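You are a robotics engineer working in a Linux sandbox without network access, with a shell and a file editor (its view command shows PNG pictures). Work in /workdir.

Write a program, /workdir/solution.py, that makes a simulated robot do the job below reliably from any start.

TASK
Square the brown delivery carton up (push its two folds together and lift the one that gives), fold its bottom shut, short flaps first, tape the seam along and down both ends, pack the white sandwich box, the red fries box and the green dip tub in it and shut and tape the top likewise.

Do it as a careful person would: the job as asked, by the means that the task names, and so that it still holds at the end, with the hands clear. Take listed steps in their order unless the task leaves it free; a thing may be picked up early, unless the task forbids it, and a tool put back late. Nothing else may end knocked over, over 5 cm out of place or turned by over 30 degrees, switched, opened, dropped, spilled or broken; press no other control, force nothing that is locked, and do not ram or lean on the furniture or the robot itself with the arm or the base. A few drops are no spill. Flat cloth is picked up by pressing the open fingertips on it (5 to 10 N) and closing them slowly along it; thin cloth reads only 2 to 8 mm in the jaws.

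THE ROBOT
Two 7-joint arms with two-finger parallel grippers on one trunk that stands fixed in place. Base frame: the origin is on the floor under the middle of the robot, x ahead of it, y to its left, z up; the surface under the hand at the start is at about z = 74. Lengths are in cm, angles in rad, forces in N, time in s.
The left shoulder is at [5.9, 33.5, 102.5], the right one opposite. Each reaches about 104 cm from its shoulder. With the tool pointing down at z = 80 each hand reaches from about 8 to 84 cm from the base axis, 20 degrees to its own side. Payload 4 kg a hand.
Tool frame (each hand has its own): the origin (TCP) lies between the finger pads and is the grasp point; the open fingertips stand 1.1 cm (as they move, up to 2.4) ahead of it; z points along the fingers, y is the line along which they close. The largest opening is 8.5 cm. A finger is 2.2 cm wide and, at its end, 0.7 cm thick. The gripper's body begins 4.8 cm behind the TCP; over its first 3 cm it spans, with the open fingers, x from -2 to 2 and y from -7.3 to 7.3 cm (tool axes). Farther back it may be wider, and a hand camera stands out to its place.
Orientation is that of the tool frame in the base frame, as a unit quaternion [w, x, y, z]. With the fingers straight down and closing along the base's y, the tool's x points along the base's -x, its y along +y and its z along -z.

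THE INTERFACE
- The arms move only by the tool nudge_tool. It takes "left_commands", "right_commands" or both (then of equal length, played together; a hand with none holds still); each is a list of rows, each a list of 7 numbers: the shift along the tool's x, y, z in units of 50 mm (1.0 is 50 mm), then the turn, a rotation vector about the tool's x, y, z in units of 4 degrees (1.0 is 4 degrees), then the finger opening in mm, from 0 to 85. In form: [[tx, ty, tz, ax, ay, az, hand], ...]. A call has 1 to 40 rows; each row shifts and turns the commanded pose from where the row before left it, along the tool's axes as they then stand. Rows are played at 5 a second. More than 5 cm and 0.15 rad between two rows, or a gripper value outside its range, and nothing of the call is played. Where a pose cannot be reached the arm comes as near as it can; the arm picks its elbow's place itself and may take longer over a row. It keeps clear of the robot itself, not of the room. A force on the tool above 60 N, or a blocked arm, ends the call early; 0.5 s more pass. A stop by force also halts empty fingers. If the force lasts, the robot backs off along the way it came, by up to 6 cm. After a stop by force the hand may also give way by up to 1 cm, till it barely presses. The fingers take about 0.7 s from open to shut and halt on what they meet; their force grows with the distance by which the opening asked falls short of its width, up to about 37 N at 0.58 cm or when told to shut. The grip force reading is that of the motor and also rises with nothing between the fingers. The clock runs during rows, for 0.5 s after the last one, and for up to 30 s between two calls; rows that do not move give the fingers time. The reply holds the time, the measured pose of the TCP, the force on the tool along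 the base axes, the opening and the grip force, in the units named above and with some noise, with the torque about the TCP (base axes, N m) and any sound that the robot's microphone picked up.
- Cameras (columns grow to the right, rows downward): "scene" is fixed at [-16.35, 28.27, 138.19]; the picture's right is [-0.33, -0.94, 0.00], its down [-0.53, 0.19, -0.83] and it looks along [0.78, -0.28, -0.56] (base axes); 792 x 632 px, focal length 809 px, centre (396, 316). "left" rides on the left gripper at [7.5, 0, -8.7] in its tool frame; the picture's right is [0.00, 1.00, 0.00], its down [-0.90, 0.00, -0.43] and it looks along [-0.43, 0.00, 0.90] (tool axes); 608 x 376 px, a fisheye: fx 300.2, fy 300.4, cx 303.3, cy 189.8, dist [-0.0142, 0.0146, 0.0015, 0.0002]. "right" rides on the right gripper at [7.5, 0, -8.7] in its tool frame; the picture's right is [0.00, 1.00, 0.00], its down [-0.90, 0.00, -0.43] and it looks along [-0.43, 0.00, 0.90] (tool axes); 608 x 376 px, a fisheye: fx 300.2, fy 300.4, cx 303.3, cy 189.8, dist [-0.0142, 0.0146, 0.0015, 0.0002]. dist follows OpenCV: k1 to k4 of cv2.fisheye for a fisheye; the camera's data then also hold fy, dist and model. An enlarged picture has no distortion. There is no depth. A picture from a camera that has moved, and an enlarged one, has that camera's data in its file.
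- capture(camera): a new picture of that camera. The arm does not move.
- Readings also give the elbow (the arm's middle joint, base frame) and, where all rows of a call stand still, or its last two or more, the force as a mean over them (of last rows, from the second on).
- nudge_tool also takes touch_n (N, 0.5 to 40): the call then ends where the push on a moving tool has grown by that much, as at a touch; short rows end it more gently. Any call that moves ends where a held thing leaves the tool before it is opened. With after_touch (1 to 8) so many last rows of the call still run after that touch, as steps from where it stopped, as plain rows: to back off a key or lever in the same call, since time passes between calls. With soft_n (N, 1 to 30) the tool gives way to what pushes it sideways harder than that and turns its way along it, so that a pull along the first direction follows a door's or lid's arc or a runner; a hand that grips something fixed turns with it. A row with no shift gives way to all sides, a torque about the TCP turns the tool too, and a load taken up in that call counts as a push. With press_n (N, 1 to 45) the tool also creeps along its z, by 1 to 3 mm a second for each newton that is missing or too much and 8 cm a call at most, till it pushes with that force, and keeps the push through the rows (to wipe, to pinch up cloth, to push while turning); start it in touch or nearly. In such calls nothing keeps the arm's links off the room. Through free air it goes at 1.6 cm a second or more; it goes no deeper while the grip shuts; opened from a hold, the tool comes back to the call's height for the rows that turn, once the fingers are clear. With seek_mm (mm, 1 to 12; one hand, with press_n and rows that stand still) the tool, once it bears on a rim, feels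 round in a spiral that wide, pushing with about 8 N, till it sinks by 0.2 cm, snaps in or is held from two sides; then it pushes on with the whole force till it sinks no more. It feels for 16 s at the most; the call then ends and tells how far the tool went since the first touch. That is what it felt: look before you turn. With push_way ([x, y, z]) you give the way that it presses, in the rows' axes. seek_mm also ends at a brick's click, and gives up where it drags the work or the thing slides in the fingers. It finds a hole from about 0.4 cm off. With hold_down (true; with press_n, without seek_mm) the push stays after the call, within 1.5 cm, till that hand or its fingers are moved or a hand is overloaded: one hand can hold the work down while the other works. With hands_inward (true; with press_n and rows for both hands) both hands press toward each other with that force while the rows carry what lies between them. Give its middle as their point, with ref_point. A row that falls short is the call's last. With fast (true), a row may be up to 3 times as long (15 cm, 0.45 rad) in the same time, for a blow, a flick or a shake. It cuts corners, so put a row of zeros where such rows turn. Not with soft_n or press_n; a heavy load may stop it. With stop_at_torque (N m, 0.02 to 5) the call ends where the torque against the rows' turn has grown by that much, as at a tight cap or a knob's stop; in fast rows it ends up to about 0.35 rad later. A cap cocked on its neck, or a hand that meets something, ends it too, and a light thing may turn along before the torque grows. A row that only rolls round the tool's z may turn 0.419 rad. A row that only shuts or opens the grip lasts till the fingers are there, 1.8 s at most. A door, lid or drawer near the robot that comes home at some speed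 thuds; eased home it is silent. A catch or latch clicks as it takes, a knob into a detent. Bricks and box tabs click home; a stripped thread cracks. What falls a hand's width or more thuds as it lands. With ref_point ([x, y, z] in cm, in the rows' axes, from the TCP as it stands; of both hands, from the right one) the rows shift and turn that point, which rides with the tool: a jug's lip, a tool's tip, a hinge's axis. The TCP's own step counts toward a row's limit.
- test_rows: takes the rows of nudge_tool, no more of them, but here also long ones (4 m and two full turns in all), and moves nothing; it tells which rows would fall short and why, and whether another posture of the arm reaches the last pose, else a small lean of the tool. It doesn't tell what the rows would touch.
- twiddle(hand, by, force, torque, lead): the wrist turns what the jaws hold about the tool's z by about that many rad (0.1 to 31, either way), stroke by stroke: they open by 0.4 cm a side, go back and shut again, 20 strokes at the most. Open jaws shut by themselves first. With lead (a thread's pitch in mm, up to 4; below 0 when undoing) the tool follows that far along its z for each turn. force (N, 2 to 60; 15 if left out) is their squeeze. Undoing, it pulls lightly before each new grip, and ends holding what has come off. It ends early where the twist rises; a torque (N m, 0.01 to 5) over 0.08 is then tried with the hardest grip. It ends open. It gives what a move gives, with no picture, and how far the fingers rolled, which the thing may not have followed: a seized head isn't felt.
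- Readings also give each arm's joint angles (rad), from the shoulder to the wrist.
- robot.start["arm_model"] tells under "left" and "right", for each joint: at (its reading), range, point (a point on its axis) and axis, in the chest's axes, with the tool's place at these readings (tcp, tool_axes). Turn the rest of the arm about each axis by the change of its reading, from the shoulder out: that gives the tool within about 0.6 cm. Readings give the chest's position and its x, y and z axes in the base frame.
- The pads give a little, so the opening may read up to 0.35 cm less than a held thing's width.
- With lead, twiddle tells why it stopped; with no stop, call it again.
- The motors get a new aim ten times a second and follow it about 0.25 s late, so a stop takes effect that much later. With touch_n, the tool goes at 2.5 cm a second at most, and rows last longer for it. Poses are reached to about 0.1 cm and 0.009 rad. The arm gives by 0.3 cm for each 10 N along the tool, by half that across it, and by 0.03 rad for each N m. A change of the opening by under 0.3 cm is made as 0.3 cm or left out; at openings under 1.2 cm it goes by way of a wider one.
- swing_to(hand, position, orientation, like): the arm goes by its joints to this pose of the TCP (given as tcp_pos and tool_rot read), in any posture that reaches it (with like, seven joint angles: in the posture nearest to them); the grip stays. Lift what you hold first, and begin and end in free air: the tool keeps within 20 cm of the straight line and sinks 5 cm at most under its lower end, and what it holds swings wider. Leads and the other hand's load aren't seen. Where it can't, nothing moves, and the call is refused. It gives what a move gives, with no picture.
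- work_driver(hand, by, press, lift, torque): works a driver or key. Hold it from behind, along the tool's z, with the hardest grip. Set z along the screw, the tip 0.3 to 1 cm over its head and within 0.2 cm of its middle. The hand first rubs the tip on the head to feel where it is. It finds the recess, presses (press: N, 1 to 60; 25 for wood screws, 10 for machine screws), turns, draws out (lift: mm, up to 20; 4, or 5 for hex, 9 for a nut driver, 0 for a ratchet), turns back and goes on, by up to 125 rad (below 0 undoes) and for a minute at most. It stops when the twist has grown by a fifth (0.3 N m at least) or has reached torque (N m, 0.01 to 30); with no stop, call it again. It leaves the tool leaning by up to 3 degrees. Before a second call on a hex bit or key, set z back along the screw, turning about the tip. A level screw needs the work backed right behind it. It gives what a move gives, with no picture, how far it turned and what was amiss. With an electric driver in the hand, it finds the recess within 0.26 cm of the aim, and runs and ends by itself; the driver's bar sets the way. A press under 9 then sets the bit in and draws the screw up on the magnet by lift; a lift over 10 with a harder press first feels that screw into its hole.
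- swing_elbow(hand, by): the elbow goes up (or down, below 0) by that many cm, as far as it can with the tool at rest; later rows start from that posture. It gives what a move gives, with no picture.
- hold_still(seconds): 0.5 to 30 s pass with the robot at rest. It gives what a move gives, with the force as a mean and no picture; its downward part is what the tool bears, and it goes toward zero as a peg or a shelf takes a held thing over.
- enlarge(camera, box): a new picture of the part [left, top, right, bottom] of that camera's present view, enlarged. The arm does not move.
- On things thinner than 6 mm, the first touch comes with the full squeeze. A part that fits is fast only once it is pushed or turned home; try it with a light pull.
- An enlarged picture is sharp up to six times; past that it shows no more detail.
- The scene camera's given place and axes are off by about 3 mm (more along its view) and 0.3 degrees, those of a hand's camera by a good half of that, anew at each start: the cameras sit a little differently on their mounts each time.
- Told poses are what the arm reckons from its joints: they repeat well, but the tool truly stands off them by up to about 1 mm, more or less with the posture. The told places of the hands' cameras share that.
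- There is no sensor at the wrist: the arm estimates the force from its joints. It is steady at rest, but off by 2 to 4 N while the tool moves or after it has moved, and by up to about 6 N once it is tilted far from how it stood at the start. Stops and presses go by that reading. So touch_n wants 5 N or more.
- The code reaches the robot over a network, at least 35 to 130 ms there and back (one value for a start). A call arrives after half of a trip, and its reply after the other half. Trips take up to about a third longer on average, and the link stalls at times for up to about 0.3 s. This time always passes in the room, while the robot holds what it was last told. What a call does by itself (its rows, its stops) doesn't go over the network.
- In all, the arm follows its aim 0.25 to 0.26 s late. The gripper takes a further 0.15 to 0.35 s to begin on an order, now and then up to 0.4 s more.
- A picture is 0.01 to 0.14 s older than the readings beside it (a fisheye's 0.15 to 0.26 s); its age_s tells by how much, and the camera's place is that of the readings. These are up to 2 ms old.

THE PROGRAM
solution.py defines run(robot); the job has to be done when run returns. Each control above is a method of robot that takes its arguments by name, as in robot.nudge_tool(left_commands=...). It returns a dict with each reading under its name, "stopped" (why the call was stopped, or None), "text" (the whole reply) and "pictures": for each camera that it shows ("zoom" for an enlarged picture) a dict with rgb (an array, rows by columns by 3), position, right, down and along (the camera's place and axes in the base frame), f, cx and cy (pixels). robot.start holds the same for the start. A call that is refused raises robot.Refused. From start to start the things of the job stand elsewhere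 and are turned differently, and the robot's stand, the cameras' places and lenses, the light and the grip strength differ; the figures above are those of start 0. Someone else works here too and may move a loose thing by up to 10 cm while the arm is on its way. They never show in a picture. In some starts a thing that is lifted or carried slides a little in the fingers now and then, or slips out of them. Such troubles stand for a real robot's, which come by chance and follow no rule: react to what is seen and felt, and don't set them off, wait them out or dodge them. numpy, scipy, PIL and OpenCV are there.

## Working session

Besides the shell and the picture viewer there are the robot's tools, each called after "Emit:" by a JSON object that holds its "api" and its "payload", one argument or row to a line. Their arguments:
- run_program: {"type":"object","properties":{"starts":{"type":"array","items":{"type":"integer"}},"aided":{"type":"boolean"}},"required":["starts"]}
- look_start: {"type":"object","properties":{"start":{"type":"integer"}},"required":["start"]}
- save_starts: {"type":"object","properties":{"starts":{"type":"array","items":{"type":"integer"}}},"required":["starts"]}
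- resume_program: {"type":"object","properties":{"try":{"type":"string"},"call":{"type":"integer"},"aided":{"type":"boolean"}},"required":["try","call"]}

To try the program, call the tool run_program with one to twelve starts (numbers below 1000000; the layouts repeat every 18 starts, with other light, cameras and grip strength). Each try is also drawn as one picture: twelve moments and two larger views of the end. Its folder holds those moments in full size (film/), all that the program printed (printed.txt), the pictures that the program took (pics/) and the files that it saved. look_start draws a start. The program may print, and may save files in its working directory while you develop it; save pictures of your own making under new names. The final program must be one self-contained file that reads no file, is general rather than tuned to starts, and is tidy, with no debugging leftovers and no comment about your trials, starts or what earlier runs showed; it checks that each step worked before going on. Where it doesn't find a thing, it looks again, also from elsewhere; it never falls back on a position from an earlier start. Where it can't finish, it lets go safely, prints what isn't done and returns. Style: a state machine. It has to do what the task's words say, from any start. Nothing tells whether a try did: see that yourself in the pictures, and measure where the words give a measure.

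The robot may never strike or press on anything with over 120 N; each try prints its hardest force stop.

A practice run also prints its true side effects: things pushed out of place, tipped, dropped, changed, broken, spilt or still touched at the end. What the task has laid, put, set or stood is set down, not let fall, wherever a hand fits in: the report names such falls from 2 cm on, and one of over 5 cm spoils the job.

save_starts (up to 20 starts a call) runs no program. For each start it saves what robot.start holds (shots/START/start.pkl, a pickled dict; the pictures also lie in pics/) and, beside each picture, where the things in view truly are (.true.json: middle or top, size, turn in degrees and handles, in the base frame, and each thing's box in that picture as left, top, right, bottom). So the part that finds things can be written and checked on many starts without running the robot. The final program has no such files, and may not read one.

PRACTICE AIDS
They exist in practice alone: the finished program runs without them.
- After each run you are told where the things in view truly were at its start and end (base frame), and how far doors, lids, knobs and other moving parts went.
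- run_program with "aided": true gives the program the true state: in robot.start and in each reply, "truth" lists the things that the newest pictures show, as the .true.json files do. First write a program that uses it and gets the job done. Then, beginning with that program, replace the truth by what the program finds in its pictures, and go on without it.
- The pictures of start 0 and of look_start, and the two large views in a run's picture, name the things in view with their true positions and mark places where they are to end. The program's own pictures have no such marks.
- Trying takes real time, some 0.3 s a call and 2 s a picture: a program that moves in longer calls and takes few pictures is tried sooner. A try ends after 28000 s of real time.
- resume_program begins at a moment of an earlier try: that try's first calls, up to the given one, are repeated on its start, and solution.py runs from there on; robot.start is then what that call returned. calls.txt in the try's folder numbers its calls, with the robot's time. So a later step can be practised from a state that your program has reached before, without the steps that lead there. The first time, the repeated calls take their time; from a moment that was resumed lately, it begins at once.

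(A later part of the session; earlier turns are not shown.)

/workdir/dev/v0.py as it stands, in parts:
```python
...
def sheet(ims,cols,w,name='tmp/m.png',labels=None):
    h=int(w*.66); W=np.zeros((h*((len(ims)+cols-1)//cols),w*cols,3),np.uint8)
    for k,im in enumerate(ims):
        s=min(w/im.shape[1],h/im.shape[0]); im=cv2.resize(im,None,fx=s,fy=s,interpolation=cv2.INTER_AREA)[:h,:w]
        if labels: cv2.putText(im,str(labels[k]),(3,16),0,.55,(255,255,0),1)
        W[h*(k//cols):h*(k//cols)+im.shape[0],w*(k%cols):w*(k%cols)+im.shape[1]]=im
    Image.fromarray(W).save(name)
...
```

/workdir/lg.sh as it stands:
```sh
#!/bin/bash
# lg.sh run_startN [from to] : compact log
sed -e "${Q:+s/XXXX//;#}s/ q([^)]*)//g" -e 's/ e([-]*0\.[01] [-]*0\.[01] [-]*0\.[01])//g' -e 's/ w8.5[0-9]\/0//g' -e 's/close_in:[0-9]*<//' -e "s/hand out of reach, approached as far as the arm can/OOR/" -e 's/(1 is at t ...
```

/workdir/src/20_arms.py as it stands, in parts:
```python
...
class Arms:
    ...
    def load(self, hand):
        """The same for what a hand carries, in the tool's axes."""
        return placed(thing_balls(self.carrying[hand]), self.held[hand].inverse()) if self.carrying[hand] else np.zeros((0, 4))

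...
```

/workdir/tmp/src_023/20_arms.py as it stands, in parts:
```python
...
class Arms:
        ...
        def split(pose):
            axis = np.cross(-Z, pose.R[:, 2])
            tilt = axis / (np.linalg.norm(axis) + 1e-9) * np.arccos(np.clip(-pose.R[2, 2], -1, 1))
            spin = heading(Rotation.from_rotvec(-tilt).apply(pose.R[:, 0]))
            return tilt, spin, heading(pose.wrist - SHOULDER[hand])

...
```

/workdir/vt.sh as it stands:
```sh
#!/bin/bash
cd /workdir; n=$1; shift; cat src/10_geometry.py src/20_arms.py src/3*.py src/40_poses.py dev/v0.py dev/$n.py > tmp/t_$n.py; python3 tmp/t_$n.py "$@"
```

View /workdir/runs/024_start2/film.png

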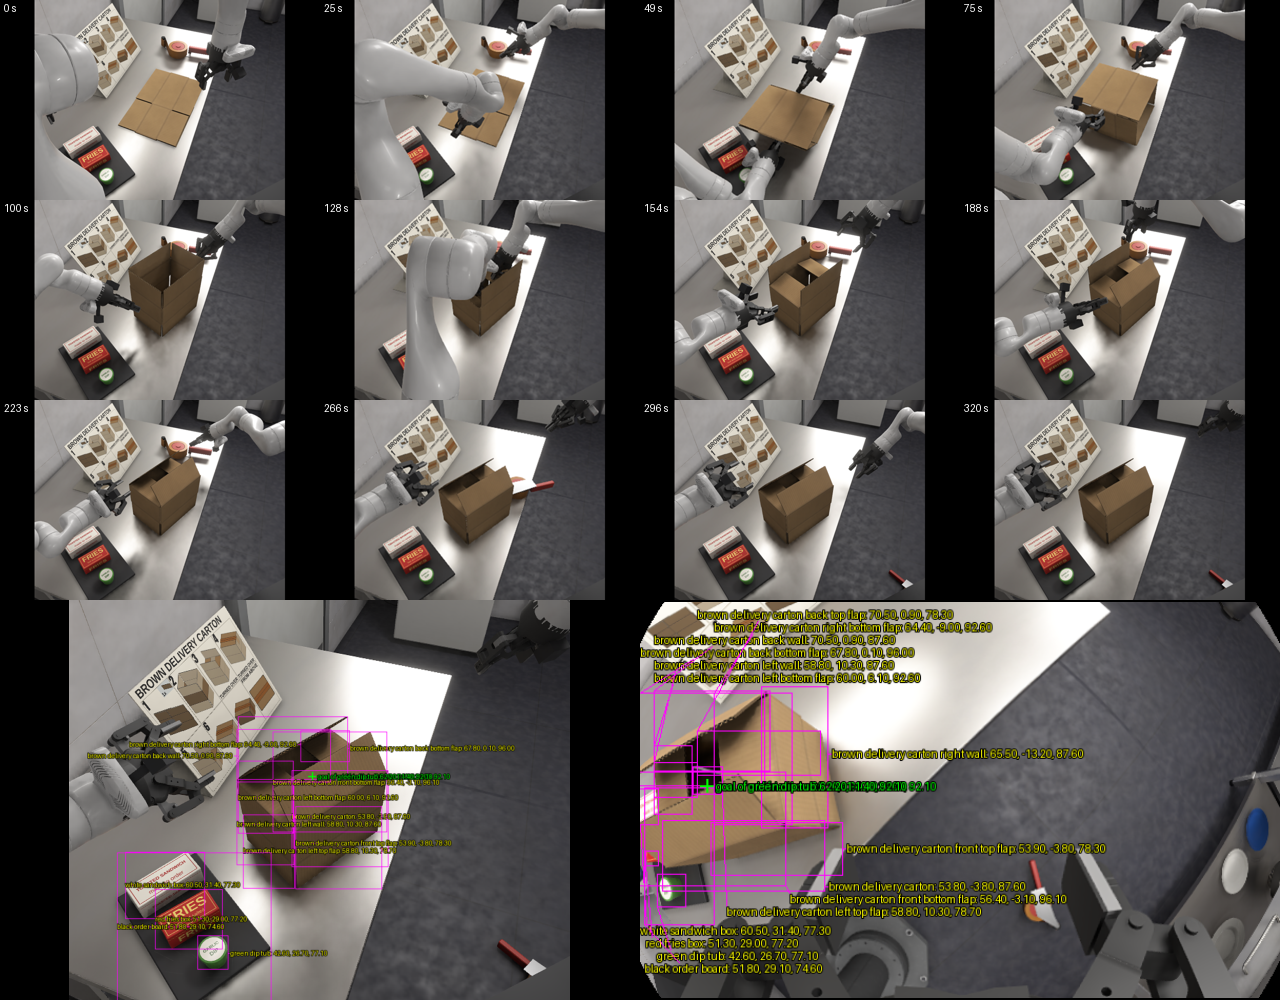

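```bash
cd /workdir && for s in 2 17; do echo == $s; Q=1 W=300 ./lg.sh 024_start$s | grep -m1 -B6 -A14 "fetch_gun: an arm" | sed 's/=>.* d(/ d(/'; done; echo == 10; Q=1 W=300 ./lg.sh 024_start10 | grep -B5 -A3 "slipped"| sed 's/=>.* d(/ d(/'
```

```text
== 2
[99] 223s fetch_gun:298 |r p(42.1 15.2 9.8) e(24.3 20.3 -21.1) F(2 0 -1) w7.20/0 q(-0.1 1.3 0.4 0.6 -1.1 0.8 -2.0)  d(0.0 0.0) 0 t90
   see gun  (100.5 -31.7) 49 err(0.3 -0.1) -0.4 (0.93 0.95 28218.80) 0.8s
[103] 226s fetch_gun:300 |r p(43.3 16.4 3.1) e(1.2 1.2 -6.7) F(-0 0 1) w7.47/0 q(-0.1 1.4 0.4 0.6 -1.2 0.7 -2.1)
[104] 228s fetch_gun:301 |r p(43.2 16.5 3.5) e(-0.1 0.2 0.5) F(-1 -2 4) w2.20/41 q(-0.1 1.4 0.4 0.6 -1.2 0.7 -2.1)
[105] 229s fetch_gun:306 |r p(43.2 16.1 4.0) e(-0.2 -0.2 1.0) F(-2 -1 -4) w2.20/41 q(-0.1 1.4 0.5 0.6 -1.1 0.7 -2.1)  d(0.0 0.0) 0 t90 in(-3.2 1.8 4.1)
[107] 231s rise:67<fetch_gun:307 |r p(41.9 14.0 7.5) e(-1.4 -2.4 2.5) F(0 -2 -3) w2.20/41 q(-0.1 1.3 0.4 0.7 -1.1 0.7 -2.1) STOP stopped in row 4 (right hand): the arm was blocked; the commanded pose is now the measured one  d(0.0 0.0) 0 t90 in(-3.2 1.7 4.2)
!! fetch_gun: an arm was stopped: stopped in row 4 (right hand): the arm was blocked; the commanded pose is now the measured one
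[108] 233s back_off:75<recover:31 |l p(-18.8 4.3 23.8) F(-1 1 1) w5.01/0 q(-0.6 0.9 -0.7 2.0 1.3 -0.8 0.5)
[109] 234s back_off:76<recover:31 |l p(-21.3 3.8 25.3) e(-2.5 -0.5 1.5) F(-2 1 2) w5.01/0 q(-0.7 0.8 -0.7 2.0 1.4 -0.8 0.5)  d(0.0 0.0) 0 t90 in(-3.3 1.7 4.1)
[110] 235s rise:67<back_off:77 |l p(-21.2 3.9 32.9) e(-0.0 0.1 7.6) F(-2 1 2) w5.01/0 q(-0.7 0.7 -0.8 2.0 1.5 -0.8 0.2)
[111] 240s rise:67<back_off:78 |r p(34.3 2.1 48.3) e(-7.6 -11.9 40.8) F(-0 -1 -4) w2.20/41 q(0.0 0.6 0.6 0.7 -0.9 1.3 -2.5)  d(0.0 0.0) 0 t90 in(-3.3 1.8 4.2)
[112] 245s fetch_gun:298 |r p(43.1 16.2 11.9) e(8.7 13.9 -35.0) F(0 -1 -1) w7.44/0 q(-0.1 1.2 0.4 0.6 -1.1 0.7 -2.1) ['heard: thud']  d(-2.2 -0.2) 1 t90 in(21.4 15.2 -9.1)
   SLIDE tape gun (-3.2 1.8 4.1) -> (21.4 15.2 -9.1)
   see gun  None WRONG Pose(p=array([ 71.14, -28.34,  77.  ]), R=array([[ 0.22, -0.97,  0.  ],
       [ 0.97,  0.22,  0.  ],
       [ 0.  ,  0.  ,  1.  ]]), grip=None) (0.00 1.00 0.00) 0.9s
[116] 250s fetch_gun:298 |r p(31.6 -5.3 10.1) e(-11.5 -21.5 -1.9) F(1 -1 -1) w5.56/0 q(-0.3 1.1 0.2 0.9 -1.0 1.4 -1.1)  d(-2.2 -0.2) 1 t90 in(1.3 1.8 9.2)
   SLIDE tape gun (21.4 15.2 -9.1) -> (1.3 1.8 9.2)
   see gun  None WRONG Pose(p=array([ 71.14, -28.34,  77.  ]), R=array([[ 0.22, -0.97,  0.  ],
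       [ 0.97,  0.22,  0.  ],
       [ 0.  ,  0.  ,  1.  ]]), grip=None) (0.00 1.00 0.00) 2.9s
== 17
[95] 213s fetch_gun:298 |r p(39.4 14.7 9.9) e(21.5 19.6 -21.0) F(-2 0 -1) w7.72/0 q(-0.2 1.3 0.1 0.6 -0.8 0.7 -2.1)  d(0.0 0.0) 0 t90
   see gun  (99.0 -35.3) 53 err(0.3 -0.0) -0.9 (0.94 0.93 29578.80) 0.8s
[99] 215s fetch_gun:300 |r p(40.2 15.6 3.2) e(0.7 0.9 -6.7) F(-2 1 3) w7.72/1 q(-0.2 1.4 0.1 0.6 -0.8 0.6 -2.1)
[100] 218s fetch_gun:301 |r p(40.2 15.5 3.1) F(-3 -0 3) w2.19/37 q(-0.2 1.4 0.1 0.6 -0.8 0.6 -2.1)
[101] 219s fetch_gun:306 |r p(39.9 15.2 3.5) e(-0.3 -0.4 0.5) F(-1 3 -5) w2.19/37 q(-0.2 1.4 0.1 0.6 -0.8 0.6 -2.2)  d(0.0 0.0) 0 t90 in(-3.9 1.8 4.2)
[103] 221s rise:67<fetch_gun:307 |r p(38.2 13.2 6.6) e(-2.0 -2.4 1.6) F(-2 1 -4) w2.19/37 q(-0.2 1.3 0.1 0.7 -0.8 0.7 -2.2) STOP stopped in row 4 (right hand): the arm was blocked; the commanded pose is now the measured one  d(0.0 0.0) 0 t90 in(-3.9 1.8 4.3)
!! fetch_gun: an arm was stopped: stopped in row 4 (right hand): the arm was blocked; the commanded pose is now the measured one
[104] 223s back_off:75<recover:31 |l p(-18.8 4.5 23.8) F(-0 1 5) w5.00/0 q(-0.2 0.8 -0.5 2.1 0.9 -0.9 0.7)  d(0.0 0.0) 0 t90 in(-4.0 1.8 4.1)
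[105] 224s back_off:76<recover:31 |l p(-21.2 4.0 25.4) e(-2.4 -0.4 1.5) F(0 -0 6) w5.00/0 q(-0.3 0.7 -0.5 2.1 1.0 -0.9 0.7)  d(0.0 0.0) 0 t90 in(-4.0 1.8 4.2)
[106] 226s rise:67<back_off:77 |l p(-21.2 4.0 32.9) e(-0.0 -0.0 7.6) F(-1 -2 3) w5.00/0 q(-0.4 0.6 -0.6 2.1 1.1 -0.8 0.4)
[107] 230s rise:67<back_off:78 |r p(29.0 1.5 48.4) e(-9.2 -11.7 41.8) F(-2 2 -6) w2.19/37 q(-0.1 0.6 0.3 0.7 -0.6 1.2 -2.5)
[108] 235s fetch_gun:298 |r p(40.1 15.4 12.0) e(10.9 13.3 -34.9) F(-3 1 -1) w7.84/0 q(-0.2 1.2 0.1 0.6 -0.8 0.7 -2.2) ['heard: thud']  d(0.0 0.0) 0 t90 in(15.5 2.4 -3.0)
   SLIDE tape gun (-3.9 1.8 4.2) -> (15.5 2.4 -3.0)
   see gun  None WRONG Pose(p=array([ 83.9, -42.3,  77. ]), R=array([[ 0.63, -0.78,  0.  ],
       [ 0.78,  0.63,  0.  ],
       [ 0.  ,  0.  ,  1.  ]]), grip=None) (0.16 1.00 148.00) 0.9s
[112] 240s fetch_gun:298 |r p(39.7 -1.2 9.9) e(-0.4 -16.5 -2.1) F(-2 2 -0) w5.53/0 q(-0.6 1.3 -0.1 0.6 -0.8 1.2 -1.5)  d(0.0 0.0) 0 t90 in(0.9 1.9 8.9)
   SLIDE tape gun (15.5 2.4 -3.0) -> (0.9 1.9 8.9)
   see gun  None WRONG Pose(p=array([ 83.9, -42.3,  77. ]), R=array([[ 0.63, -0.78,  0.  ],
       [ 0.78,  0.63,  0.  ],
       [ 0.  ,  0.  ,  1.  ]]), grip=None) (0.20 1.00 95.00) 1.8s
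== 10
[103] 225s fetch_gun:300 |r p(35.7 15.2 3.0) e(0.1 0.3 -7.0) F(-1 -2 0) w6.24/0 q(-0.4 1.4 0.1 0.5 -0.9 0.9 -1.7)
[104] 228s fetch_gun:301 |r p(35.7 15.2 3.2) e(0.1 0.0 0.2) F(-1 -1 0) w2.20/34 q(-0.4 1.4 0.1 0.5 -0.9 0.9 -1.7)
[105] 230s fetch_gun:306 |r p(35.7 15.3 5.2) e(0.1 0.1 2.2) F(0 -3 -6) w2.20/33 q(-0.3 1.4 0.1 0.5 -0.9 1.0 -1.7)  d(0.0 0.0) 0 t90 in(-3.7 1.8 4.1)
[107] 231s rise:67<fetch_gun:307 |r p(34.0 13.4 11.4) e(-1.6 -1.8 6.4) F(0 -2 -6) w2.20/34 q(-0.3 1.2 0.0 0.7 -0.9 0.9 -1.7)  d(0.0 0.0) 0 t90 in(-3.8 1.8 4.2)
[108] 234s find_carton:104 |r p(31.6 8.9 34.2) e(-2.5 -4.7 22.2) F(1 -1 -0) q(-0.4 0.9 0.0 0.7 -0.7 1.2 -1.3) STOP stopped in row 6 (right hand): the held thing left the tool; the commanded pose is now the measured one ['heard: thud']  d(0.0 0.0) 0 t90
!! tape: the tape gun slipped out of the fingers
[109] 235s back_off:75<recover:31 |l p(-18.7 4.4 23.8) F(1 -3 -2) w5.00/0 q(-0.2 0.8 -0.5 2.1 0.9 -0.9 0.7)
[110] 237s back_off:76<recover:31 |l p(-21.1 4.0 25.3) e(-2.4 -0.4 1.5) F(3 -2 -1) w5.00/0 q(-0.2 0.8 -0.5 2.1 1.0 -0.9 0.6)
[111] 239s back_off:75<recover:31 |r p(31.6 8.9 34.1) F(0 -1 -1) w1.00/0 q(-0.4 0.9 0.0 0.7 -0.7 1.2 -1.3)
--
[335] 665s fetch_gun:300 |r p(35.5 10.1 3.0) e(-0.1 -0.1 -7.0) F(0 -4 -2) w5.52/0 q(-0.5 1.4 -0.6 0.6 -0.2 0.8 -1.8)
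[336] 667s fetch_gun:301 |r p(35.5 10.1 3.0) F(1 -2 -2) w2.20/33 q(-0.5 1.4 -0.6 0.6 -0.2 0.8 -1.8)
[337] 669s fetch_gun:306 |r p(35.5 10.2 5.1) e(-0.0 0.0 2.1) F(-0 -3 -6) w2.20/34 q(-0.5 1.4 -0.5 0.6 -0.2 0.8 -1.9)  d(0.0 0.0) 0 t90 in(-3.9 1.8 4.1)
[339] 670s rise:67<fetch_gun:307 |r p(34.7 9.5 12.2) e(-0.8 -0.7 7.2) F(1 -4 -0) q(-0.5 1.2 -0.6 0.7 -0.2 0.9 -1.9) STOP stopped in row 4 (right hand): the held thing left the tool; the commanded pose is now the measured one  d(0.0 0.0) 0 t90 in(1.4 -2.6 11.8)
   SLIDE tape gun (-3.9 1.8 4.1) -> (1.4 -2.6 11.8)
!! fetch_gun: the tape gun slipped out of the fingers
[341] 672s back_off:75<recover:31 |l p(-18.7 4.4 15.5) F(-0 -2 0) w5.00/0 q(0.2 1.0 -0.1 2.2 0.7 -1.3 0.8)  d(0.0 0.0) 0 t90
[342] 673s back_off:76<recover:31 |l p(-21.2 4.0 17.0) e(-2.5 -0.4 1.5) F(0 -1 -1) w5.00/0 q(0.1 0.9 -0.1 2.2 0.7 -1.3 0.8)
[343] 676s back_off:75<recover:31 |r p(34.7 9.5 12.2) F(0 -3 -1) w1.00/0 q(-0.5 1.3 -0.6 0.7 -0.2 0.9 -1.9)
```

```bash
cd /workdir && W=230 ./lg.sh 024_start12 | awk '/stick_tape/&&!a{a=1} a&&n<36{print;n++}' | sed 's/=>.* d(/ d(/; s/ t90//; s/<tape:[0-9]*//'
```

```text
[133] 286s stick_tape:340 |r p(28.1 -0.0 27.8) e(-2.0 -0.1 -10.5) F(-2 -1 -4) w2.21/24  d(-0.0 0.1) 0 in(-3.9 1.7 4.1)
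[134] 288s stick_tape:343 |r p(27.2 -0.1 27.7) e(-0.9 -0.1 0.0) F(-2 -2 -3) w2.21/24  d(-0.0 0.1) 0 in(-3.9 1.8 4.1)
[135] 289s stick_tape:343 |r p(26.9 -0.1 27.7) e(-0.3 -0.1 0.0) F(-4 -2 -3) w2.21/24  d(-0.0 0.1) 0 in(-3.9 1.7 4.1)
[136] 290s stick_tape:343 |r p(26.7 -0.1 27.8) e(-0.2 -0.1 0.1) F(-1 -2 -3) w2.21/24  d(-0.0 0.1) 0 in(-4.0 1.7 4.1)
[137] 291s stick_tape:343 |r p(26.6 -0.1 27.7) F(1 -2 -3) w2.21/24  d(-0.0 0.1) 0 in(-4.0 1.8 4.1)
[138] 292s stick_tape:343 |r p(26.5 -0.1 27.8) e(0.2 -0.1 0.1) F(2 -1 -3) w2.21/24  d(-0.0 0.1) 0 in(-3.9 1.7 4.1)
[139] 294s stick_tape:345 |r p(26.4 -0.2 30.2) e(0.4 -0.2 2.5) F(3 -1 -5) w2.21/24 ['heard: rip']  d(-0.0 0.1) 0 in(-4.0 1.8 4.1)
[140] 302s tape:324 |r p(12.9 -0.1 40.1) e(-13.1 -0.1 9.9) F(-4 -1 1) w2.21/24 ['heard: rip, rip, rip']  d(-0.0 0.1) 0 in(-4.0 1.7 4.1)
[141] 304s roll_on:354 |r p(10.5 -0.2 40.2) e(-2.5 -0.2 0.2) F(-2 -2 3) w2.21/24  d(-0.0 0.1) 0 in(-4.0 1.8 4.0)
[142] 306s roll_on:354 |r p(7.5 -0.2 40.2) e(-2.9 -0.2 0.4) F(-3 -1 4) w2.21/24 ['heard: rip']  d(-0.0 0.1) 0 in(-4.0 1.8 4.1)
[143] 308s roll_on:354 |r p(3.5 -0.2 40.2) e(-3.9 -0.2 0.4) F(-1 -3 2) w2.21/24 ['heard: rip']  d(-0.0 0.1) 0 in(-4.0 1.8 4.0)
[144] 310s tape:326 |l p(-5.6 0.1 22.7) e(-0.1 0.1 4.2) F(-0 0 -2)  d(-0.0 0.1) 0 in(-3.9 1.8 4.1)
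[145] 312s tape:327 |l p(-7.4 6.7 24.4) e(-1.9 6.7 1.8) F(4 -0 2)  d(-0.0 0.1) 0 in(-3.9 1.7 4.1)
[146] 315s tape:328 |l p(-7.4 6.8 21.2) e(-0.1 0.1 -3.0) F(-3 -2 18)  d(0.0 0.2) 0 in(-4.0 1.8 4.2)
[147] 317s roll_on:354 |r p(-1.9 -0.2 40.2) e(-5.3 -0.2 0.3) F(-4 -2 3) w2.21/23 ['heard: rip']  d(0.0 0.2) 0 in(-4.0 1.7 4.1)
[148] 320s roll_on:354 |r p(-9.7 -0.2 39.8) e(-7.7 -0.2 0.0) F(-2 -2 4) w2.21/24 ['heard: rip']  d(0.0 0.2) 0 in(-3.9 1.7 4.0)
[149] 323s roll_on:354 |r p(-16.9 -0.3 39.1) e(-7.1 -0.3 -0.4) F(-2 -2 3) w2.21/24 ['heard: rip, rip']  d(0.0 0.2) 0 in(-4.0 1.7 4.1)
[150] 332s cut_tape:362 |r p(-29.0 -0.5 27.7) e(-12.0 -0.5 -11.0) F(-22 -1 16) w3.33/23  d(1.6 0.8) 7 in(-3.1 3.0 3.5)
   SLIDE tape gun (-3.9 1.7 4.1) -> (-3.1 3.0 3.5)
[152] 333s cut_tape:362 |r p(-28.5 -0.4 27.0) e(-0.8 -0.4 0.7) F(-17 -1 13) w3.47/22  d(2.3 1.4) 11 in(-3.1 3.2 3.4)
[153] 335s cut_tape:364 |r p(-25.0 -0.2 28.5) e(2.6 -0.2 2.7) F(-3 1 -4) w2.21/24 ['heard: snap']  d(2.6 2.2) 15 in(-5.1 1.7 2.8)
   SLIDE tape gun (-3.1 3.0 3.5) -> (-5.1 1.7 2.8)
[155] 337s cut_tape:367 |r p(-29.0 -0.3 28.4) e(-3.9 -0.3 0.1) F(-4 -2 -4) w2.21/24  d(2.6 2.2) 15 in(-5.0 1.7 2.8)
[156] 342s cut_tape:368 |r p(23.3 -0.1 43.9) e(52.3 -0.1 15.7) F(-3 -3 -3) w2.21/24  d(2.6 2.2) 15 in(-5.1 1.7 2.8)
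[157] 344s tape:331 |l p(-7.4 6.7 25.3) e(-0.1 0.0 5.5) F(2 0 -1)  d(2.2 2.3) 16 in(-5.0 1.7 2.8)
[158] 345s tape:333 |l p(-17.4 6.6 29.3) e(-10.1 -0.0 4.0) F(3 -1 1)
[159] 347s return_gun:373 swing_to |r p(21.8 -0.8 50.0) e(-1.4 -0.8 6.2) F(-2 -2 -5) w2.21/23 like(0.0 0.0 0.0 -0.0 0.0 0.0 0.0)  d(2.2 2.3) 16 in(-5.0 1.8 2.7)
[160] return_gun:373 REFUSED swing_to it found no way there; nothing moved
!! return_gun: it found no way there; nothing moved
[160] 349s back_off:75<recover:31 |l p(-17.4 6.7 29.3) F(2 -1 2) w1.01/0  d(2.2 2.3) 16 in(-5.0 1.7 2.8)
[161] 350s back_off:76<recover:31 |l p(-18.9 7.7 32.1) e(-1.5 1.0 2.8) F(3 -2 0) w1.01/0
[162] 351s rise:67<back_off:77 |l p(-18.9 7.6 32.9) e(0.0 0.0 0.9) F(2 -2 1) w1.01/0
[163] 353s return_gun:373 swing_to |r p(20.2 -2.1 55.3) e(-1.6 -1.2 5.4) F(-0 -2 -5) w2.21/24 like(0.0 -0.0 0.0 0.0 -0.0 0.0 0.0)  d(2.2 2.3) 16 in(-5.0 1.8 2.8)
[164] return_gun:373 REFUSED swing_to it found no way there; nothing moved
!! return_gun: it found no way there; nothing moved
[164] 355s back_off:75<recover:31 |l p(-18.9 7.7 32.9) F(3 -2 1) w1.99/0  d(2.2 2.3) 16 in(-5.1 1.7 2.8)
```

```bash
cd /workdir && for s in 1 4 5 7 10 15 17; do echo == $s;  W=230 ./lg.sh 024_start$s | grep -E "stick_tape:345|cut_tape:36[24]|tape:328" | sed 's/=>.* d(/ d(/; s/ t90//; s/<tape:[0-9]*//; s/\[[0-9]*\] [0-9]*s //; s/heard: //; s/ in(.*//; s/ e([^)]*)//'; done
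```

```text
== 1
stick_tape:345 |r p(26.3 -0.1 30.1) F(4 1 -6) w2.21/31 ['rip']  d(-0.0 0.1) 0
tape:328 |l p(-7.3 6.8 21.2) F(-5 0 16)  d(-0.0 0.2) 0
cut_tape:362 |r p(-28.1 -0.1 26.0) F(-5 2 -3) w2.21/31 ['rip, rip, rip']  d(0.1 0.3) 0
cut_tape:362 |r p(-28.0 -0.1 25.5) F(-4 1 -4) w2.21/30  d(0.1 0.3) 0
cut_tape:364 |r p(-25.5 -0.1 27.9) F(-5 1 -6) w2.21/31
cut_tape:364 |r p(-23.6 -0.1 29.4) F(-7 -0 -3) w2.21/31  d(0.3 0.4) 1
cut_tape:364 |r p(-22.4 -0.1 30.5) F(-9 1 1) w2.21/31  d(0.4 0.4) 1
cut_tape:364 |r p(-21.1 -0.1 31.4) F(-13 0 2) w2.21/31
stick_tape:345 |r p(26.3 -0.1 21.9) F(4 1 -7) w2.21/31 ['snap, rip']  d(0.0 0.0) 0
tape:328 |l p(-7.4 6.7 12.8) F(-8 -1 15)  d(0.0 0.0) 0
cut_tape:362 |r p(-28.0 -0.1 17.2) F(-6 1 -3) w2.21/31 ['rip, rip, snap, rip']  d(0.1 0.1) 0
cut_tape:362 |r p(-28.0 -0.2 17.2) F(-5 1 -3) w2.21/30
cut_tape:364 |r p(-25.5 -0.1 19.6) F(-4 -0 -5) w2.21/31  d(0.1 0.1) 0
cut_tape:364 |r p(-23.6 -0.1 21.2) F(-7 1 -2) w2.21/31  d(0.1 0.1) 0
cut_tape:364 |r p(-22.3 -0.2 22.2) F(-10 2 -1) w2.21/31  d(0.2 0.1) 0
cut_tape:364 |r p(-21.0 -0.2 23.2) F(-14 0 2) w2.21/30  d(0.2 0.1) 0
== 4
stick_tape:345 |r p(26.3 -0.2 30.2) F(3 -2 -4) w2.21/22 ['rip']  d(-0.0 0.1) 0
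tape:328 |l p(-7.4 6.8 21.2) F(-4 -1 17)  d(-0.0 0.1) 0
cut_tape:362 |r p(-27.9 -0.1 25.4) F(-5 0 -3) w2.24/22 ['rip, rip, rip']  d(0.1 0.2) 0
cut_tape:362 |r p(-27.9 -0.1 25.4) F(-5 0 -3) w2.24/22
cut_tape:364 |r p(-25.4 -0.1 27.9) F(-5 -0 -4) w2.24/22
cut_tape:364 |r p(-23.6 -0.2 29.5) F(-8 -1 -3) w2.24/22  d(0.2 0.2) 0
cut_tape:364 |r p(-22.4 -0.2 30.5) F(-9 2 1) w2.24/22  d(0.3 0.2) 0
cut_tape:364 |r p(-21.0 -0.2 31.5) F(-14 -0 4) w2.24/22
== 5
stick_tape:345 |r p(26.4 -0.2 30.0) F(3 3 -5) w2.20/41 ['rip']
tape:328 |l p(-7.3 6.9 21.3) F(-6 0 18)  d(-0.0 0.2) 0
cut_tape:362 |r p(-27.9 -0.2 25.5) F(-5 1 -2) w2.20/41 ['rip']  d(0.3 0.3) 1
cut_tape:362 |r p(-27.9 -0.2 25.5) F(-5 2 -2) w2.20/41  d(0.3 0.3) 1
cut_tape:364 |r p(-25.3 -0.2 27.9) F(-6 1 -6) w2.20/40  d(0.3 0.3) 1
cut_tape:364 |r p(-23.5 -0.2 29.5) F(-7 1 -3) w2.20/41  d(0.3 0.3) 1
cut_tape:364 |r p(-22.3 -0.2 30.6) F(-10 1 0) w2.20/41  d(0.4 0.3) 1
cut_tape:364 |r p(-21.0 -0.2 31.5) F(-12 -2 3) w2.20/40  d(0.5 0.4) 1
stick_tape:345 |r p(26.4 -0.1 22.0) F(4 0 -6) w2.20/40 ['snap, rip']  d(0.0 0.0) 0
tape:328 |l p(-7.4 6.7 12.8) F(-7 -1 17)
cut_tape:362 |r p(-27.6 0.1 17.4) F(0 1 -4) w2.24/41 ['snap, rip']  d(0.8 -0.1) 4
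cut_tape:362 |r p(-27.6 0.1 17.4) F(-0 3 -5) w2.24/40  d(0.8 -0.1) 4
cut_tape:364 |r p(-25.0 0.1 19.9) F(-4 0 -3) w2.20/41  d(1.6 0.5) 4
cut_tape:364 |r p(-23.1 0.1 21.3) F(-2 -1 -7) w2.20/41  d(1.6 0.5) 4
cut_tape:364 |r p(-21.6 0.1 22.2) F(-1 1 -4) w2.20/40  d(1.6 0.5) 4
cut_tape:364 |r p(-20.1 0.1 23.0) F(-4 -1 -4) w2.20/41  d(1.6 0.5) 4
== 7
stick_tape:345 |r p(26.4 -0.1 30.2) F(4 1 -5) w2.21/39 ['rip']  d(0.0 0.0) 0
tape:328 |l p(-7.3 6.7 21.2) F(-5 -2 16)  d(-0.0 0.1) 0
cut_tape:362 |r p(-27.5 0.1 26.2) F(-3 -0 -6) w2.21/39  d(0.8 0.9) 5
cut_tape:362 |r p(-27.6 0.2 25.8) F(-2 -0 -6) w2.21/39  d(0.8 0.9) 5
cut_tape:364 |r p(-25.0 0.1 28.2) F(-3 -1 -3) w2.21/39  d(0.8 0.9) 5
cut_tape:364 |r p(-23.0 0.1 29.6) F(-2 0 -4) w2.21/39  d(0.8 0.9) 5
cut_tape:364 |r p(-21.5 0.1 30.5) F(-1 1 -4) w2.21/39  d(0.8 0.9) 5
cut_tape:364 |r p(-20.1 0.1 31.2) F(-4 -0 -3) w2.21/39  d(0.8 0.9) 5
== 10
stick_tape:345 |r p(26.1 -0.2 30.3) F(5 -4 -5) w2.20/34 ['rip']  d(-0.0 0.2) 0
tape:328 |l p(-7.4 6.7 21.2) F(-3 -2 18)  d(-0.0 0.2) 0
cut_tape:362 |r p(-27.9 -0.4 25.4) F(-4 -2 -4) w2.20/34 ['rip']  d(0.1 0.3) 0
cut_tape:362 |r p(-27.9 -0.4 25.4) F(-3 -2 -4) w2.20/33
cut_tape:364 |r p(-25.4 -0.4 27.9) F(-4 -1 -5) w2.20/34  d(0.1 0.3) 0
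cut_tape:364 |r p(-23.5 -0.3 29.3) F(-6 -2 -4) w2.20/33 ['snap']  d(0.1 0.3) 0
stick_tape:345 |r p(26.2 0.0 22.1) F(6 -4 -6) w2.20/34 ['snap, rip']
tape:328 |l p(-7.3 6.7 12.8) F(-6 -5 19)
cut_tape:362 |r p(-27.8 0.0 17.8) F(-2 -1 -6) w2.20/34 ['rip']  d(0.2 0.1) 0
cut_tape:362 |r p(-27.8 0.0 17.8) F(-1 -1 -6) w2.20/33  d(0.2 0.1) 0
cut_tape:364 |r p(-25.3 0.0 20.2) F(-2 -3 -5) w2.20/34 ['snap, rip']
== 15
stick_tape:345 |r p(26.4 -0.0 30.2) F(8 0 -4) w2.21/26 ['rip']
tape:328 |l p(-7.4 6.8 21.2) F(-4 -3 20)  d(-0.0 0.2) 0
cut_tape:362 |r p(-29.4 0.0 27.8) F(-20 0 18) w3.20/25  d(1.3 0.4) 5
cut_tape:362 |r p(-28.7 0.1 26.9) F(-13 -1 12) w3.40/25  d(2.2 1.2) 10
cut_tape:364 |r p(-25.0 0.1 28.3) F(3 -1 -5) w2.24/25 ['snap']  d(2.4 2.0) 13
== 17
stick_tape:345 |r p(26.4 -0.1 30.2) F(2 1 -6) w2.19/37 ['rip']  d(0.0 0.2) 0
tape:328 |l p(-7.3 6.8 21.3) F(-4 -2 20)  d(-0.0 0.2) 0
cut_tape:362 |r p(-27.6 0.0 26.2) F(-5 1 -3) w2.19/37 ['rip']  d(0.8 0.6) 3
cut_tape:362 |r p(-27.6 0.0 25.7) F(-4 1 -4) w2.19/36  d(0.8 0.6) 3
cut_tape:364 |r p(-25.1 0.1 28.2) F(-4 0 -4) w2.19/37  d(0.8 0.6) 3
cut_tape:364 |r p(-23.1 0.1 29.6) F(-5 1 -5) w2.19/36 ['snap']  d(0.8 0.6) 3
stick_tape:345 |r p(26.4 -0.1 21.8) F(2 3 -6) w2.19/37 ['rip, snap, rip']  d(0.0 0.0) 0
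tape:328 |l p(-7.4 6.8 12.8) F(-8 -2 20)  d(0.0 0.0) 0
cut_tape:362 |r p(-28.1 -0.4 17.5) F(-7 2 -5) w2.19/37 ['rip, rip, snap, rip']  d(0.2 0.1) 0
cut_tape:362 |r p(-28.0 -0.4 17.0) F(-7 1 -5) w2.19/37  d(0.2 0.1) 0
cut_tape:364 |r p(-25.5 -0.4 19.5) F(-6 2 -5) w2.19/37
cut_tape:364 |r p(-23.7 -0.4 21.2) F(-9 -0 -1) w2.19/37  d(0.2 0.1) 0
cut_tape:364 |r p(-22.3 -0.4 22.2) F(-12 -0 -0) w2.19/37  d(0.6 0.3) 1
cut_tape:364 |r p(-21.1 -0.3 23.1) F(-14 1 1) w2.19/36
```

```bash
cd /workdir && for s in 1 4 5 7 10 12 15 17; do echo == $s;  W=330 ./lg.sh 024_start$s | grep -E "heard" | sed -E "s/ \|[lr] .*\['heard: ([^']*)'.*/ \1/; s/<[a-z_]*:[0-9]*//; s/^\[[0-9]*\] [0-9]*s //" | tr '\n' ';' | sed 's/rip/r/g'; echo; done; ls runs/024_start1 | grep taped
```

```text
== 1
stick_tape:345 r;tape:324 r, r, r;roll_on:354 r;roll_on:354 r;roll_on:354 r;roll_on:354 r;roll_on:354 r;cut_tape:362 r, r, r;cut_tape:368 snap;stick_tape:343 r;stick_tape:345 snap, r;tape:324 r, r, r;roll_on:354 r;roll_on:354 r;roll_on:354 r;roll_on:354 r;roll_on:354 r;roll_on:354 r, r;cut_tape:362 r, r, snap, r;cut_tape:368 snap;
== 4
stick_tape:345 r;tape:324 r, r;roll_on:354 r;roll_on:354 r;roll_on:354 r;roll_on:354 r;roll_on:354 r, r;cut_tape:362 r, r, r;cut_tape:368 snap;
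== 5
stick_tape:345 r;tape:324 r, r;roll_on:354 r;roll_on:354 r;roll_on:354 r;roll_on:354 r;roll_on:354 r, r;cut_tape:362 r;cut_tape:368 snap;stick_tape:343 r;stick_tape:345 snap, r;tape:324 r, r;roll_on:354 r;roll_on:354 r;roll_on:354 r;roll_on:354 r;roll_on:354 r, r;cut_tape:362 snap, r;cut_tape:368 snap;
== 7
stick_tape:345 r;tape:324 r, r, r;roll_on:354 r;roll_on:354 r;roll_on:354 r;roll_on:354 r;roll_on:354 r, r;cut_tape:368 snap;
== 10
find_carton:104 thud;stick_tape:345 r;tape:324 r, r;roll_on:354 r;roll_on:354 r;roll_on:354 r;roll_on:354 r;roll_on:354 r, r;cut_tape:362 r;cut_tape:364 snap;stick_tape:343 r;stick_tape:345 snap, r;tape:324 r, r;roll_on:354 snap;cut_tape:362 r;cut_tape:364 snap, r;cut_tape:368 snap;
== 12
stick_tape:345 r;tape:324 r, r, r;roll_on:354 r;roll_on:354 r;roll_on:354 r;roll_on:354 r;roll_on:354 r, r;cut_tape:364 snap;stick_tape:343 r;stick_tape:345 snap, r;tape:324 r, r, r;roll_on:354 r;roll_on:354 r;roll_on:354 r;roll_on:354 r;roll_on:354 r;roll_on:354 r, r;cut_tape:364 snap;
== 15
stick_tape:345 r;tape:324 r, r, r;roll_on:354 r;roll_on:354 r;roll_on:354 r;roll_on:354 r;roll_on:354 r, r;cut_tape:364 snap;
== 17
fetch_gun:298 thud;stick_tape:345 r;tape:324 r, r, r;roll_on:354 r;roll_on:354 r;roll_on:354 r;roll_on:354 r;roll_on:354 r, r;cut_tape:362 r;cut_tape:364 snap;stick_tape:343 r;stick_tape:345 r, snap, r;tape:324 r, r, r;roll_on:354 r;roll_on:354 r;roll_on:354 r;roll_on:354 r;roll_on:354 r;roll_on:354 r, r;cut_tape:362 r, r, snap, r;cut_tape:368 snap;
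look_0161_taped.pkl
look_0428_taped.pkl
```

```bash
cd /workdir && cat > dev/v7.py <<'E'
ims=[];lab=[]
for f in sys.argv[1:]:
    r=load(f)
    for c in ('left','right','scene'):
        im=r['pics'][c]['rgb']; ims.append(im); lab.append(f.split('/')[1][4:]+' '+f.split('_')[-2]+' '+c)
sheet(ims,3,520,labels=lab)
E
./vt.sh v7 runs/024_start1/look*taped.pkl runs/024_start5/look*taped.pkl
```

```text
(no output)
```

View /workdir/tmp/m.png

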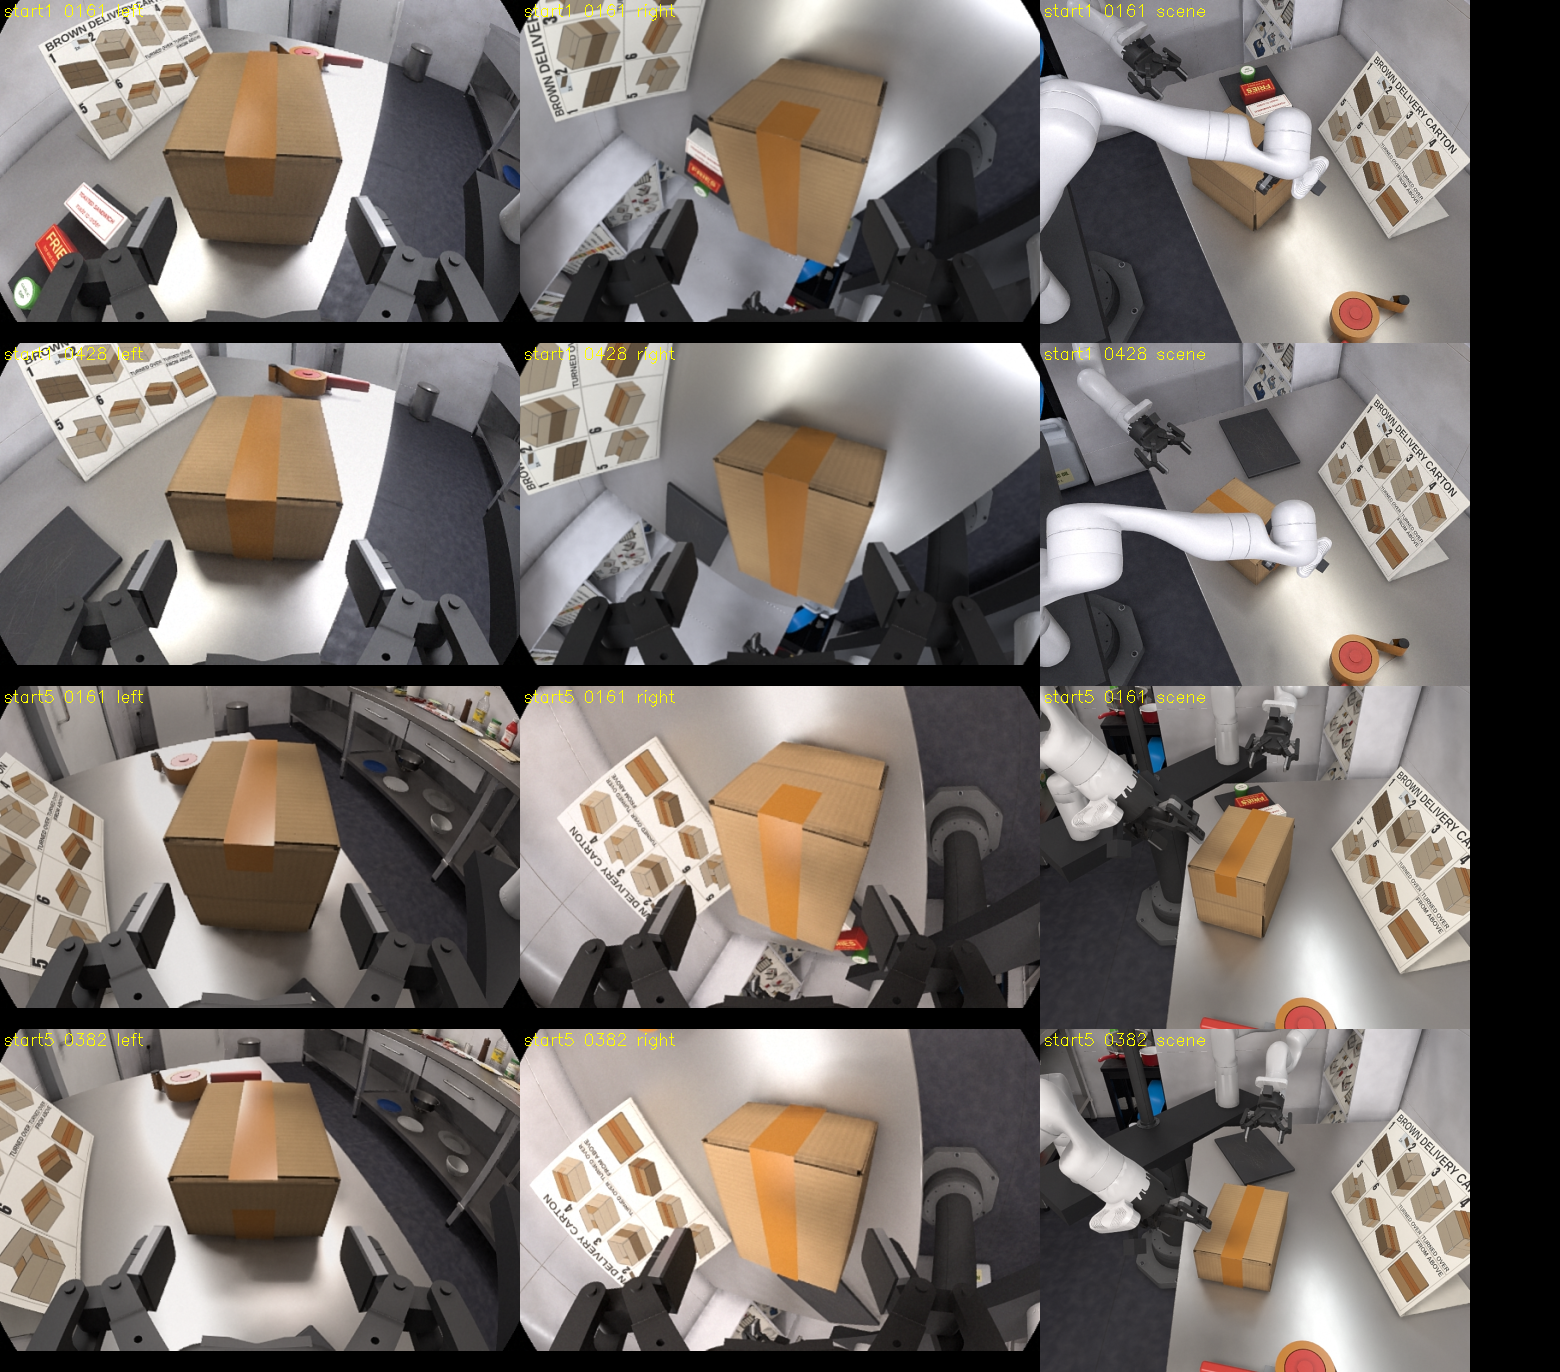

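```bash
cd /workdir && W=230 ./lg.sh 024_start10 | tail -62 | awk '/stick_tape/&&!a{a=1} a&&n<26{print;n++}' | sed 's/=>.* d(/ d(/; s/ t90//; s/<tape:[0-9]*//; s/\[[0-9]*\] [0-9]*s //'; ./vt.sh v7 runs/024_start10/look*taped.pkl runs/024_start12/look*taped.pkl runs/024_start17/look*taped.pkl; sed -i "s/for c in ('left','right','scene')/for c in ('left','right')/; s/sheet(ims,3,520/sheet(ims,4,380/" dev/v7.py;  ./vt.sh v7 runs/024_start10/look*taped.pkl runs/024_start12/look*taped.pkl runs/024_start17/look*taped.pkl
```

```text
stick_tape:340 |r p(28.2 0.0 19.6) e(-2.0 0.1 -10.0) F(-0 -4 -5) w2.20/34  d(0.0 0.0) 0 in(-3.3 1.7 4.1)
stick_tape:343 |r p(27.3 0.0 19.6) e(-0.8 0.0 0.2) F(1 -3 -5) w2.20/34  d(0.0 0.0) 0 in(-3.4 1.6 4.0)
stick_tape:343 |r p(27.0 0.1 19.6) e(-0.2 0.1 0.2) F(-0 -4 -4) w2.20/34
stick_tape:343 |r p(26.8 0.1 19.6) e(-0.1 0.1 0.2) F(0 -3 -6) w2.20/34  d(0.0 0.0) 0 in(-3.3 1.6 4.1)
stick_tape:343 |r p(26.5 0.0 19.6) e(-0.1 0.0 0.2) F(3 -2 -6) w2.20/34  d(0.0 0.0) 0 in(-3.4 1.6 4.1)
stick_tape:343 |r p(26.4 0.1 19.6) e(0.1 0.1 0.2) F(5 -2 -6) w2.20/34 ['heard: rip']  d(0.0 0.0) 0 in(-3.3 1.7 4.0)
stick_tape:343 |r p(26.2 0.0 19.7) e(0.2 0.0 0.3) F(5 -1 -5) w2.20/34
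stick_tape:345 |r p(26.2 0.0 22.1) e(0.5 0.0 2.7) F(6 -4 -6) w2.20/34 ['heard: snap, rip']
tape:324 |r p(12.8 -0.0 31.9) e(-12.9 -0.0 10.0) F(-1 -3 -5) w2.20/34 ['heard: rip, rip']  d(0.0 0.0) 0 in(-3.4 1.7 4.0)
roll_on:354 |r p(10.6 -0.1 31.7) e(-2.0 -0.1 0.1) F(2 -4 -5) w2.20/34  d(0.0 0.0) 0 in(-3.3 1.7 4.1)
roll_on:354 |r p(7.6 -0.0 31.7) e(-2.8 -0.0 0.2) F(0 -1 -5) w2.20/34
roll_on:354 |r p(3.6 0.0 31.6) e(-3.9 0.0 0.2) F(1 -3 -6) w2.20/34  d(0.0 0.0) 0 in(-3.4 1.7 3.9)
tape:326 |l p(-5.5 -0.0 14.3) e(-0.0 -0.0 4.2) F(1 -1 -1)  d(0.0 0.0) 0 in(-3.4 1.8 4.0)
tape:327 |l p(-7.3 6.7 16.0) e(-1.8 6.7 1.6) F(0 -2 1)
tape:328 |l p(-7.3 6.7 12.8) e(-0.0 0.0 -3.2) F(-6 -5 19)
roll_on:354 |r p(-1.9 -0.1 31.5) e(-5.3 -0.1 0.2) F(1 -1 -5) w2.20/34 ['heard: snap']  d(0.0 0.0) 0 in(-3.4 1.7 4.0)
roll_on:354 |r p(-9.6 -0.0 31.1) e(-7.6 -0.0 -0.1) F(-0 -1 -6) w2.20/33
roll_on:354 |r p(-16.9 0.0 30.4) e(-7.1 0.0 -0.5) F(2 -1 -5) w2.20/34  d(0.0 0.0) 0 in(-3.4 1.8 4.0)
cut_tape:362 |r p(-27.8 0.0 17.8) e(-10.8 0.0 -12.3) F(-2 -1 -6) w2.20/34 ['heard: rip']  d(0.2 0.1) 0 in(-3.4 1.7 4.1)
cut_tape:362 |r p(-27.8 0.0 17.8) e(0.0 0.0 0.3) F(-1 -1 -6) w2.20/33  d(0.2 0.1) 0 in(-3.5 1.7 4.1)
cut_tape:364 |r p(-25.3 0.0 20.2) e(2.5 0.0 2.7) F(-2 -3 -5) w2.20/34 ['heard: snap, rip']
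cut_tape:367 |r p(-28.9 -0.0 20.2) e(-3.6 -0.0 0.2) F(1 -2 -5) w2.20/34  d(0.2 0.1) 0 in(-3.4 1.7 4.1)
cut_tape:368 |r p(23.4 0.0 35.9) e(52.5 0.0 15.9) F(0 -2 -4) w2.20/34 ['heard: snap']
tape:331 |l p(-7.4 6.7 17.0) e(-0.1 0.0 5.5) F(-0 -2 1)  d(0.2 0.1) 0 in(-3.4 1.7 4.0)
tape:333 |l p(-17.3 6.7 21.0) e(-10.0 0.0 4.0) F(-1 -1 -2)  d(0.2 0.1) 0 in(-3.4 1.6 4.0)
return_gun:373 |r p(35.1 10.3 13.5) e(11.9 10.3 -21.9) F(0 -3 -4) w2.20/34  d(0.2 0.1) 0 in(-3.6 1.7 4.1)
```

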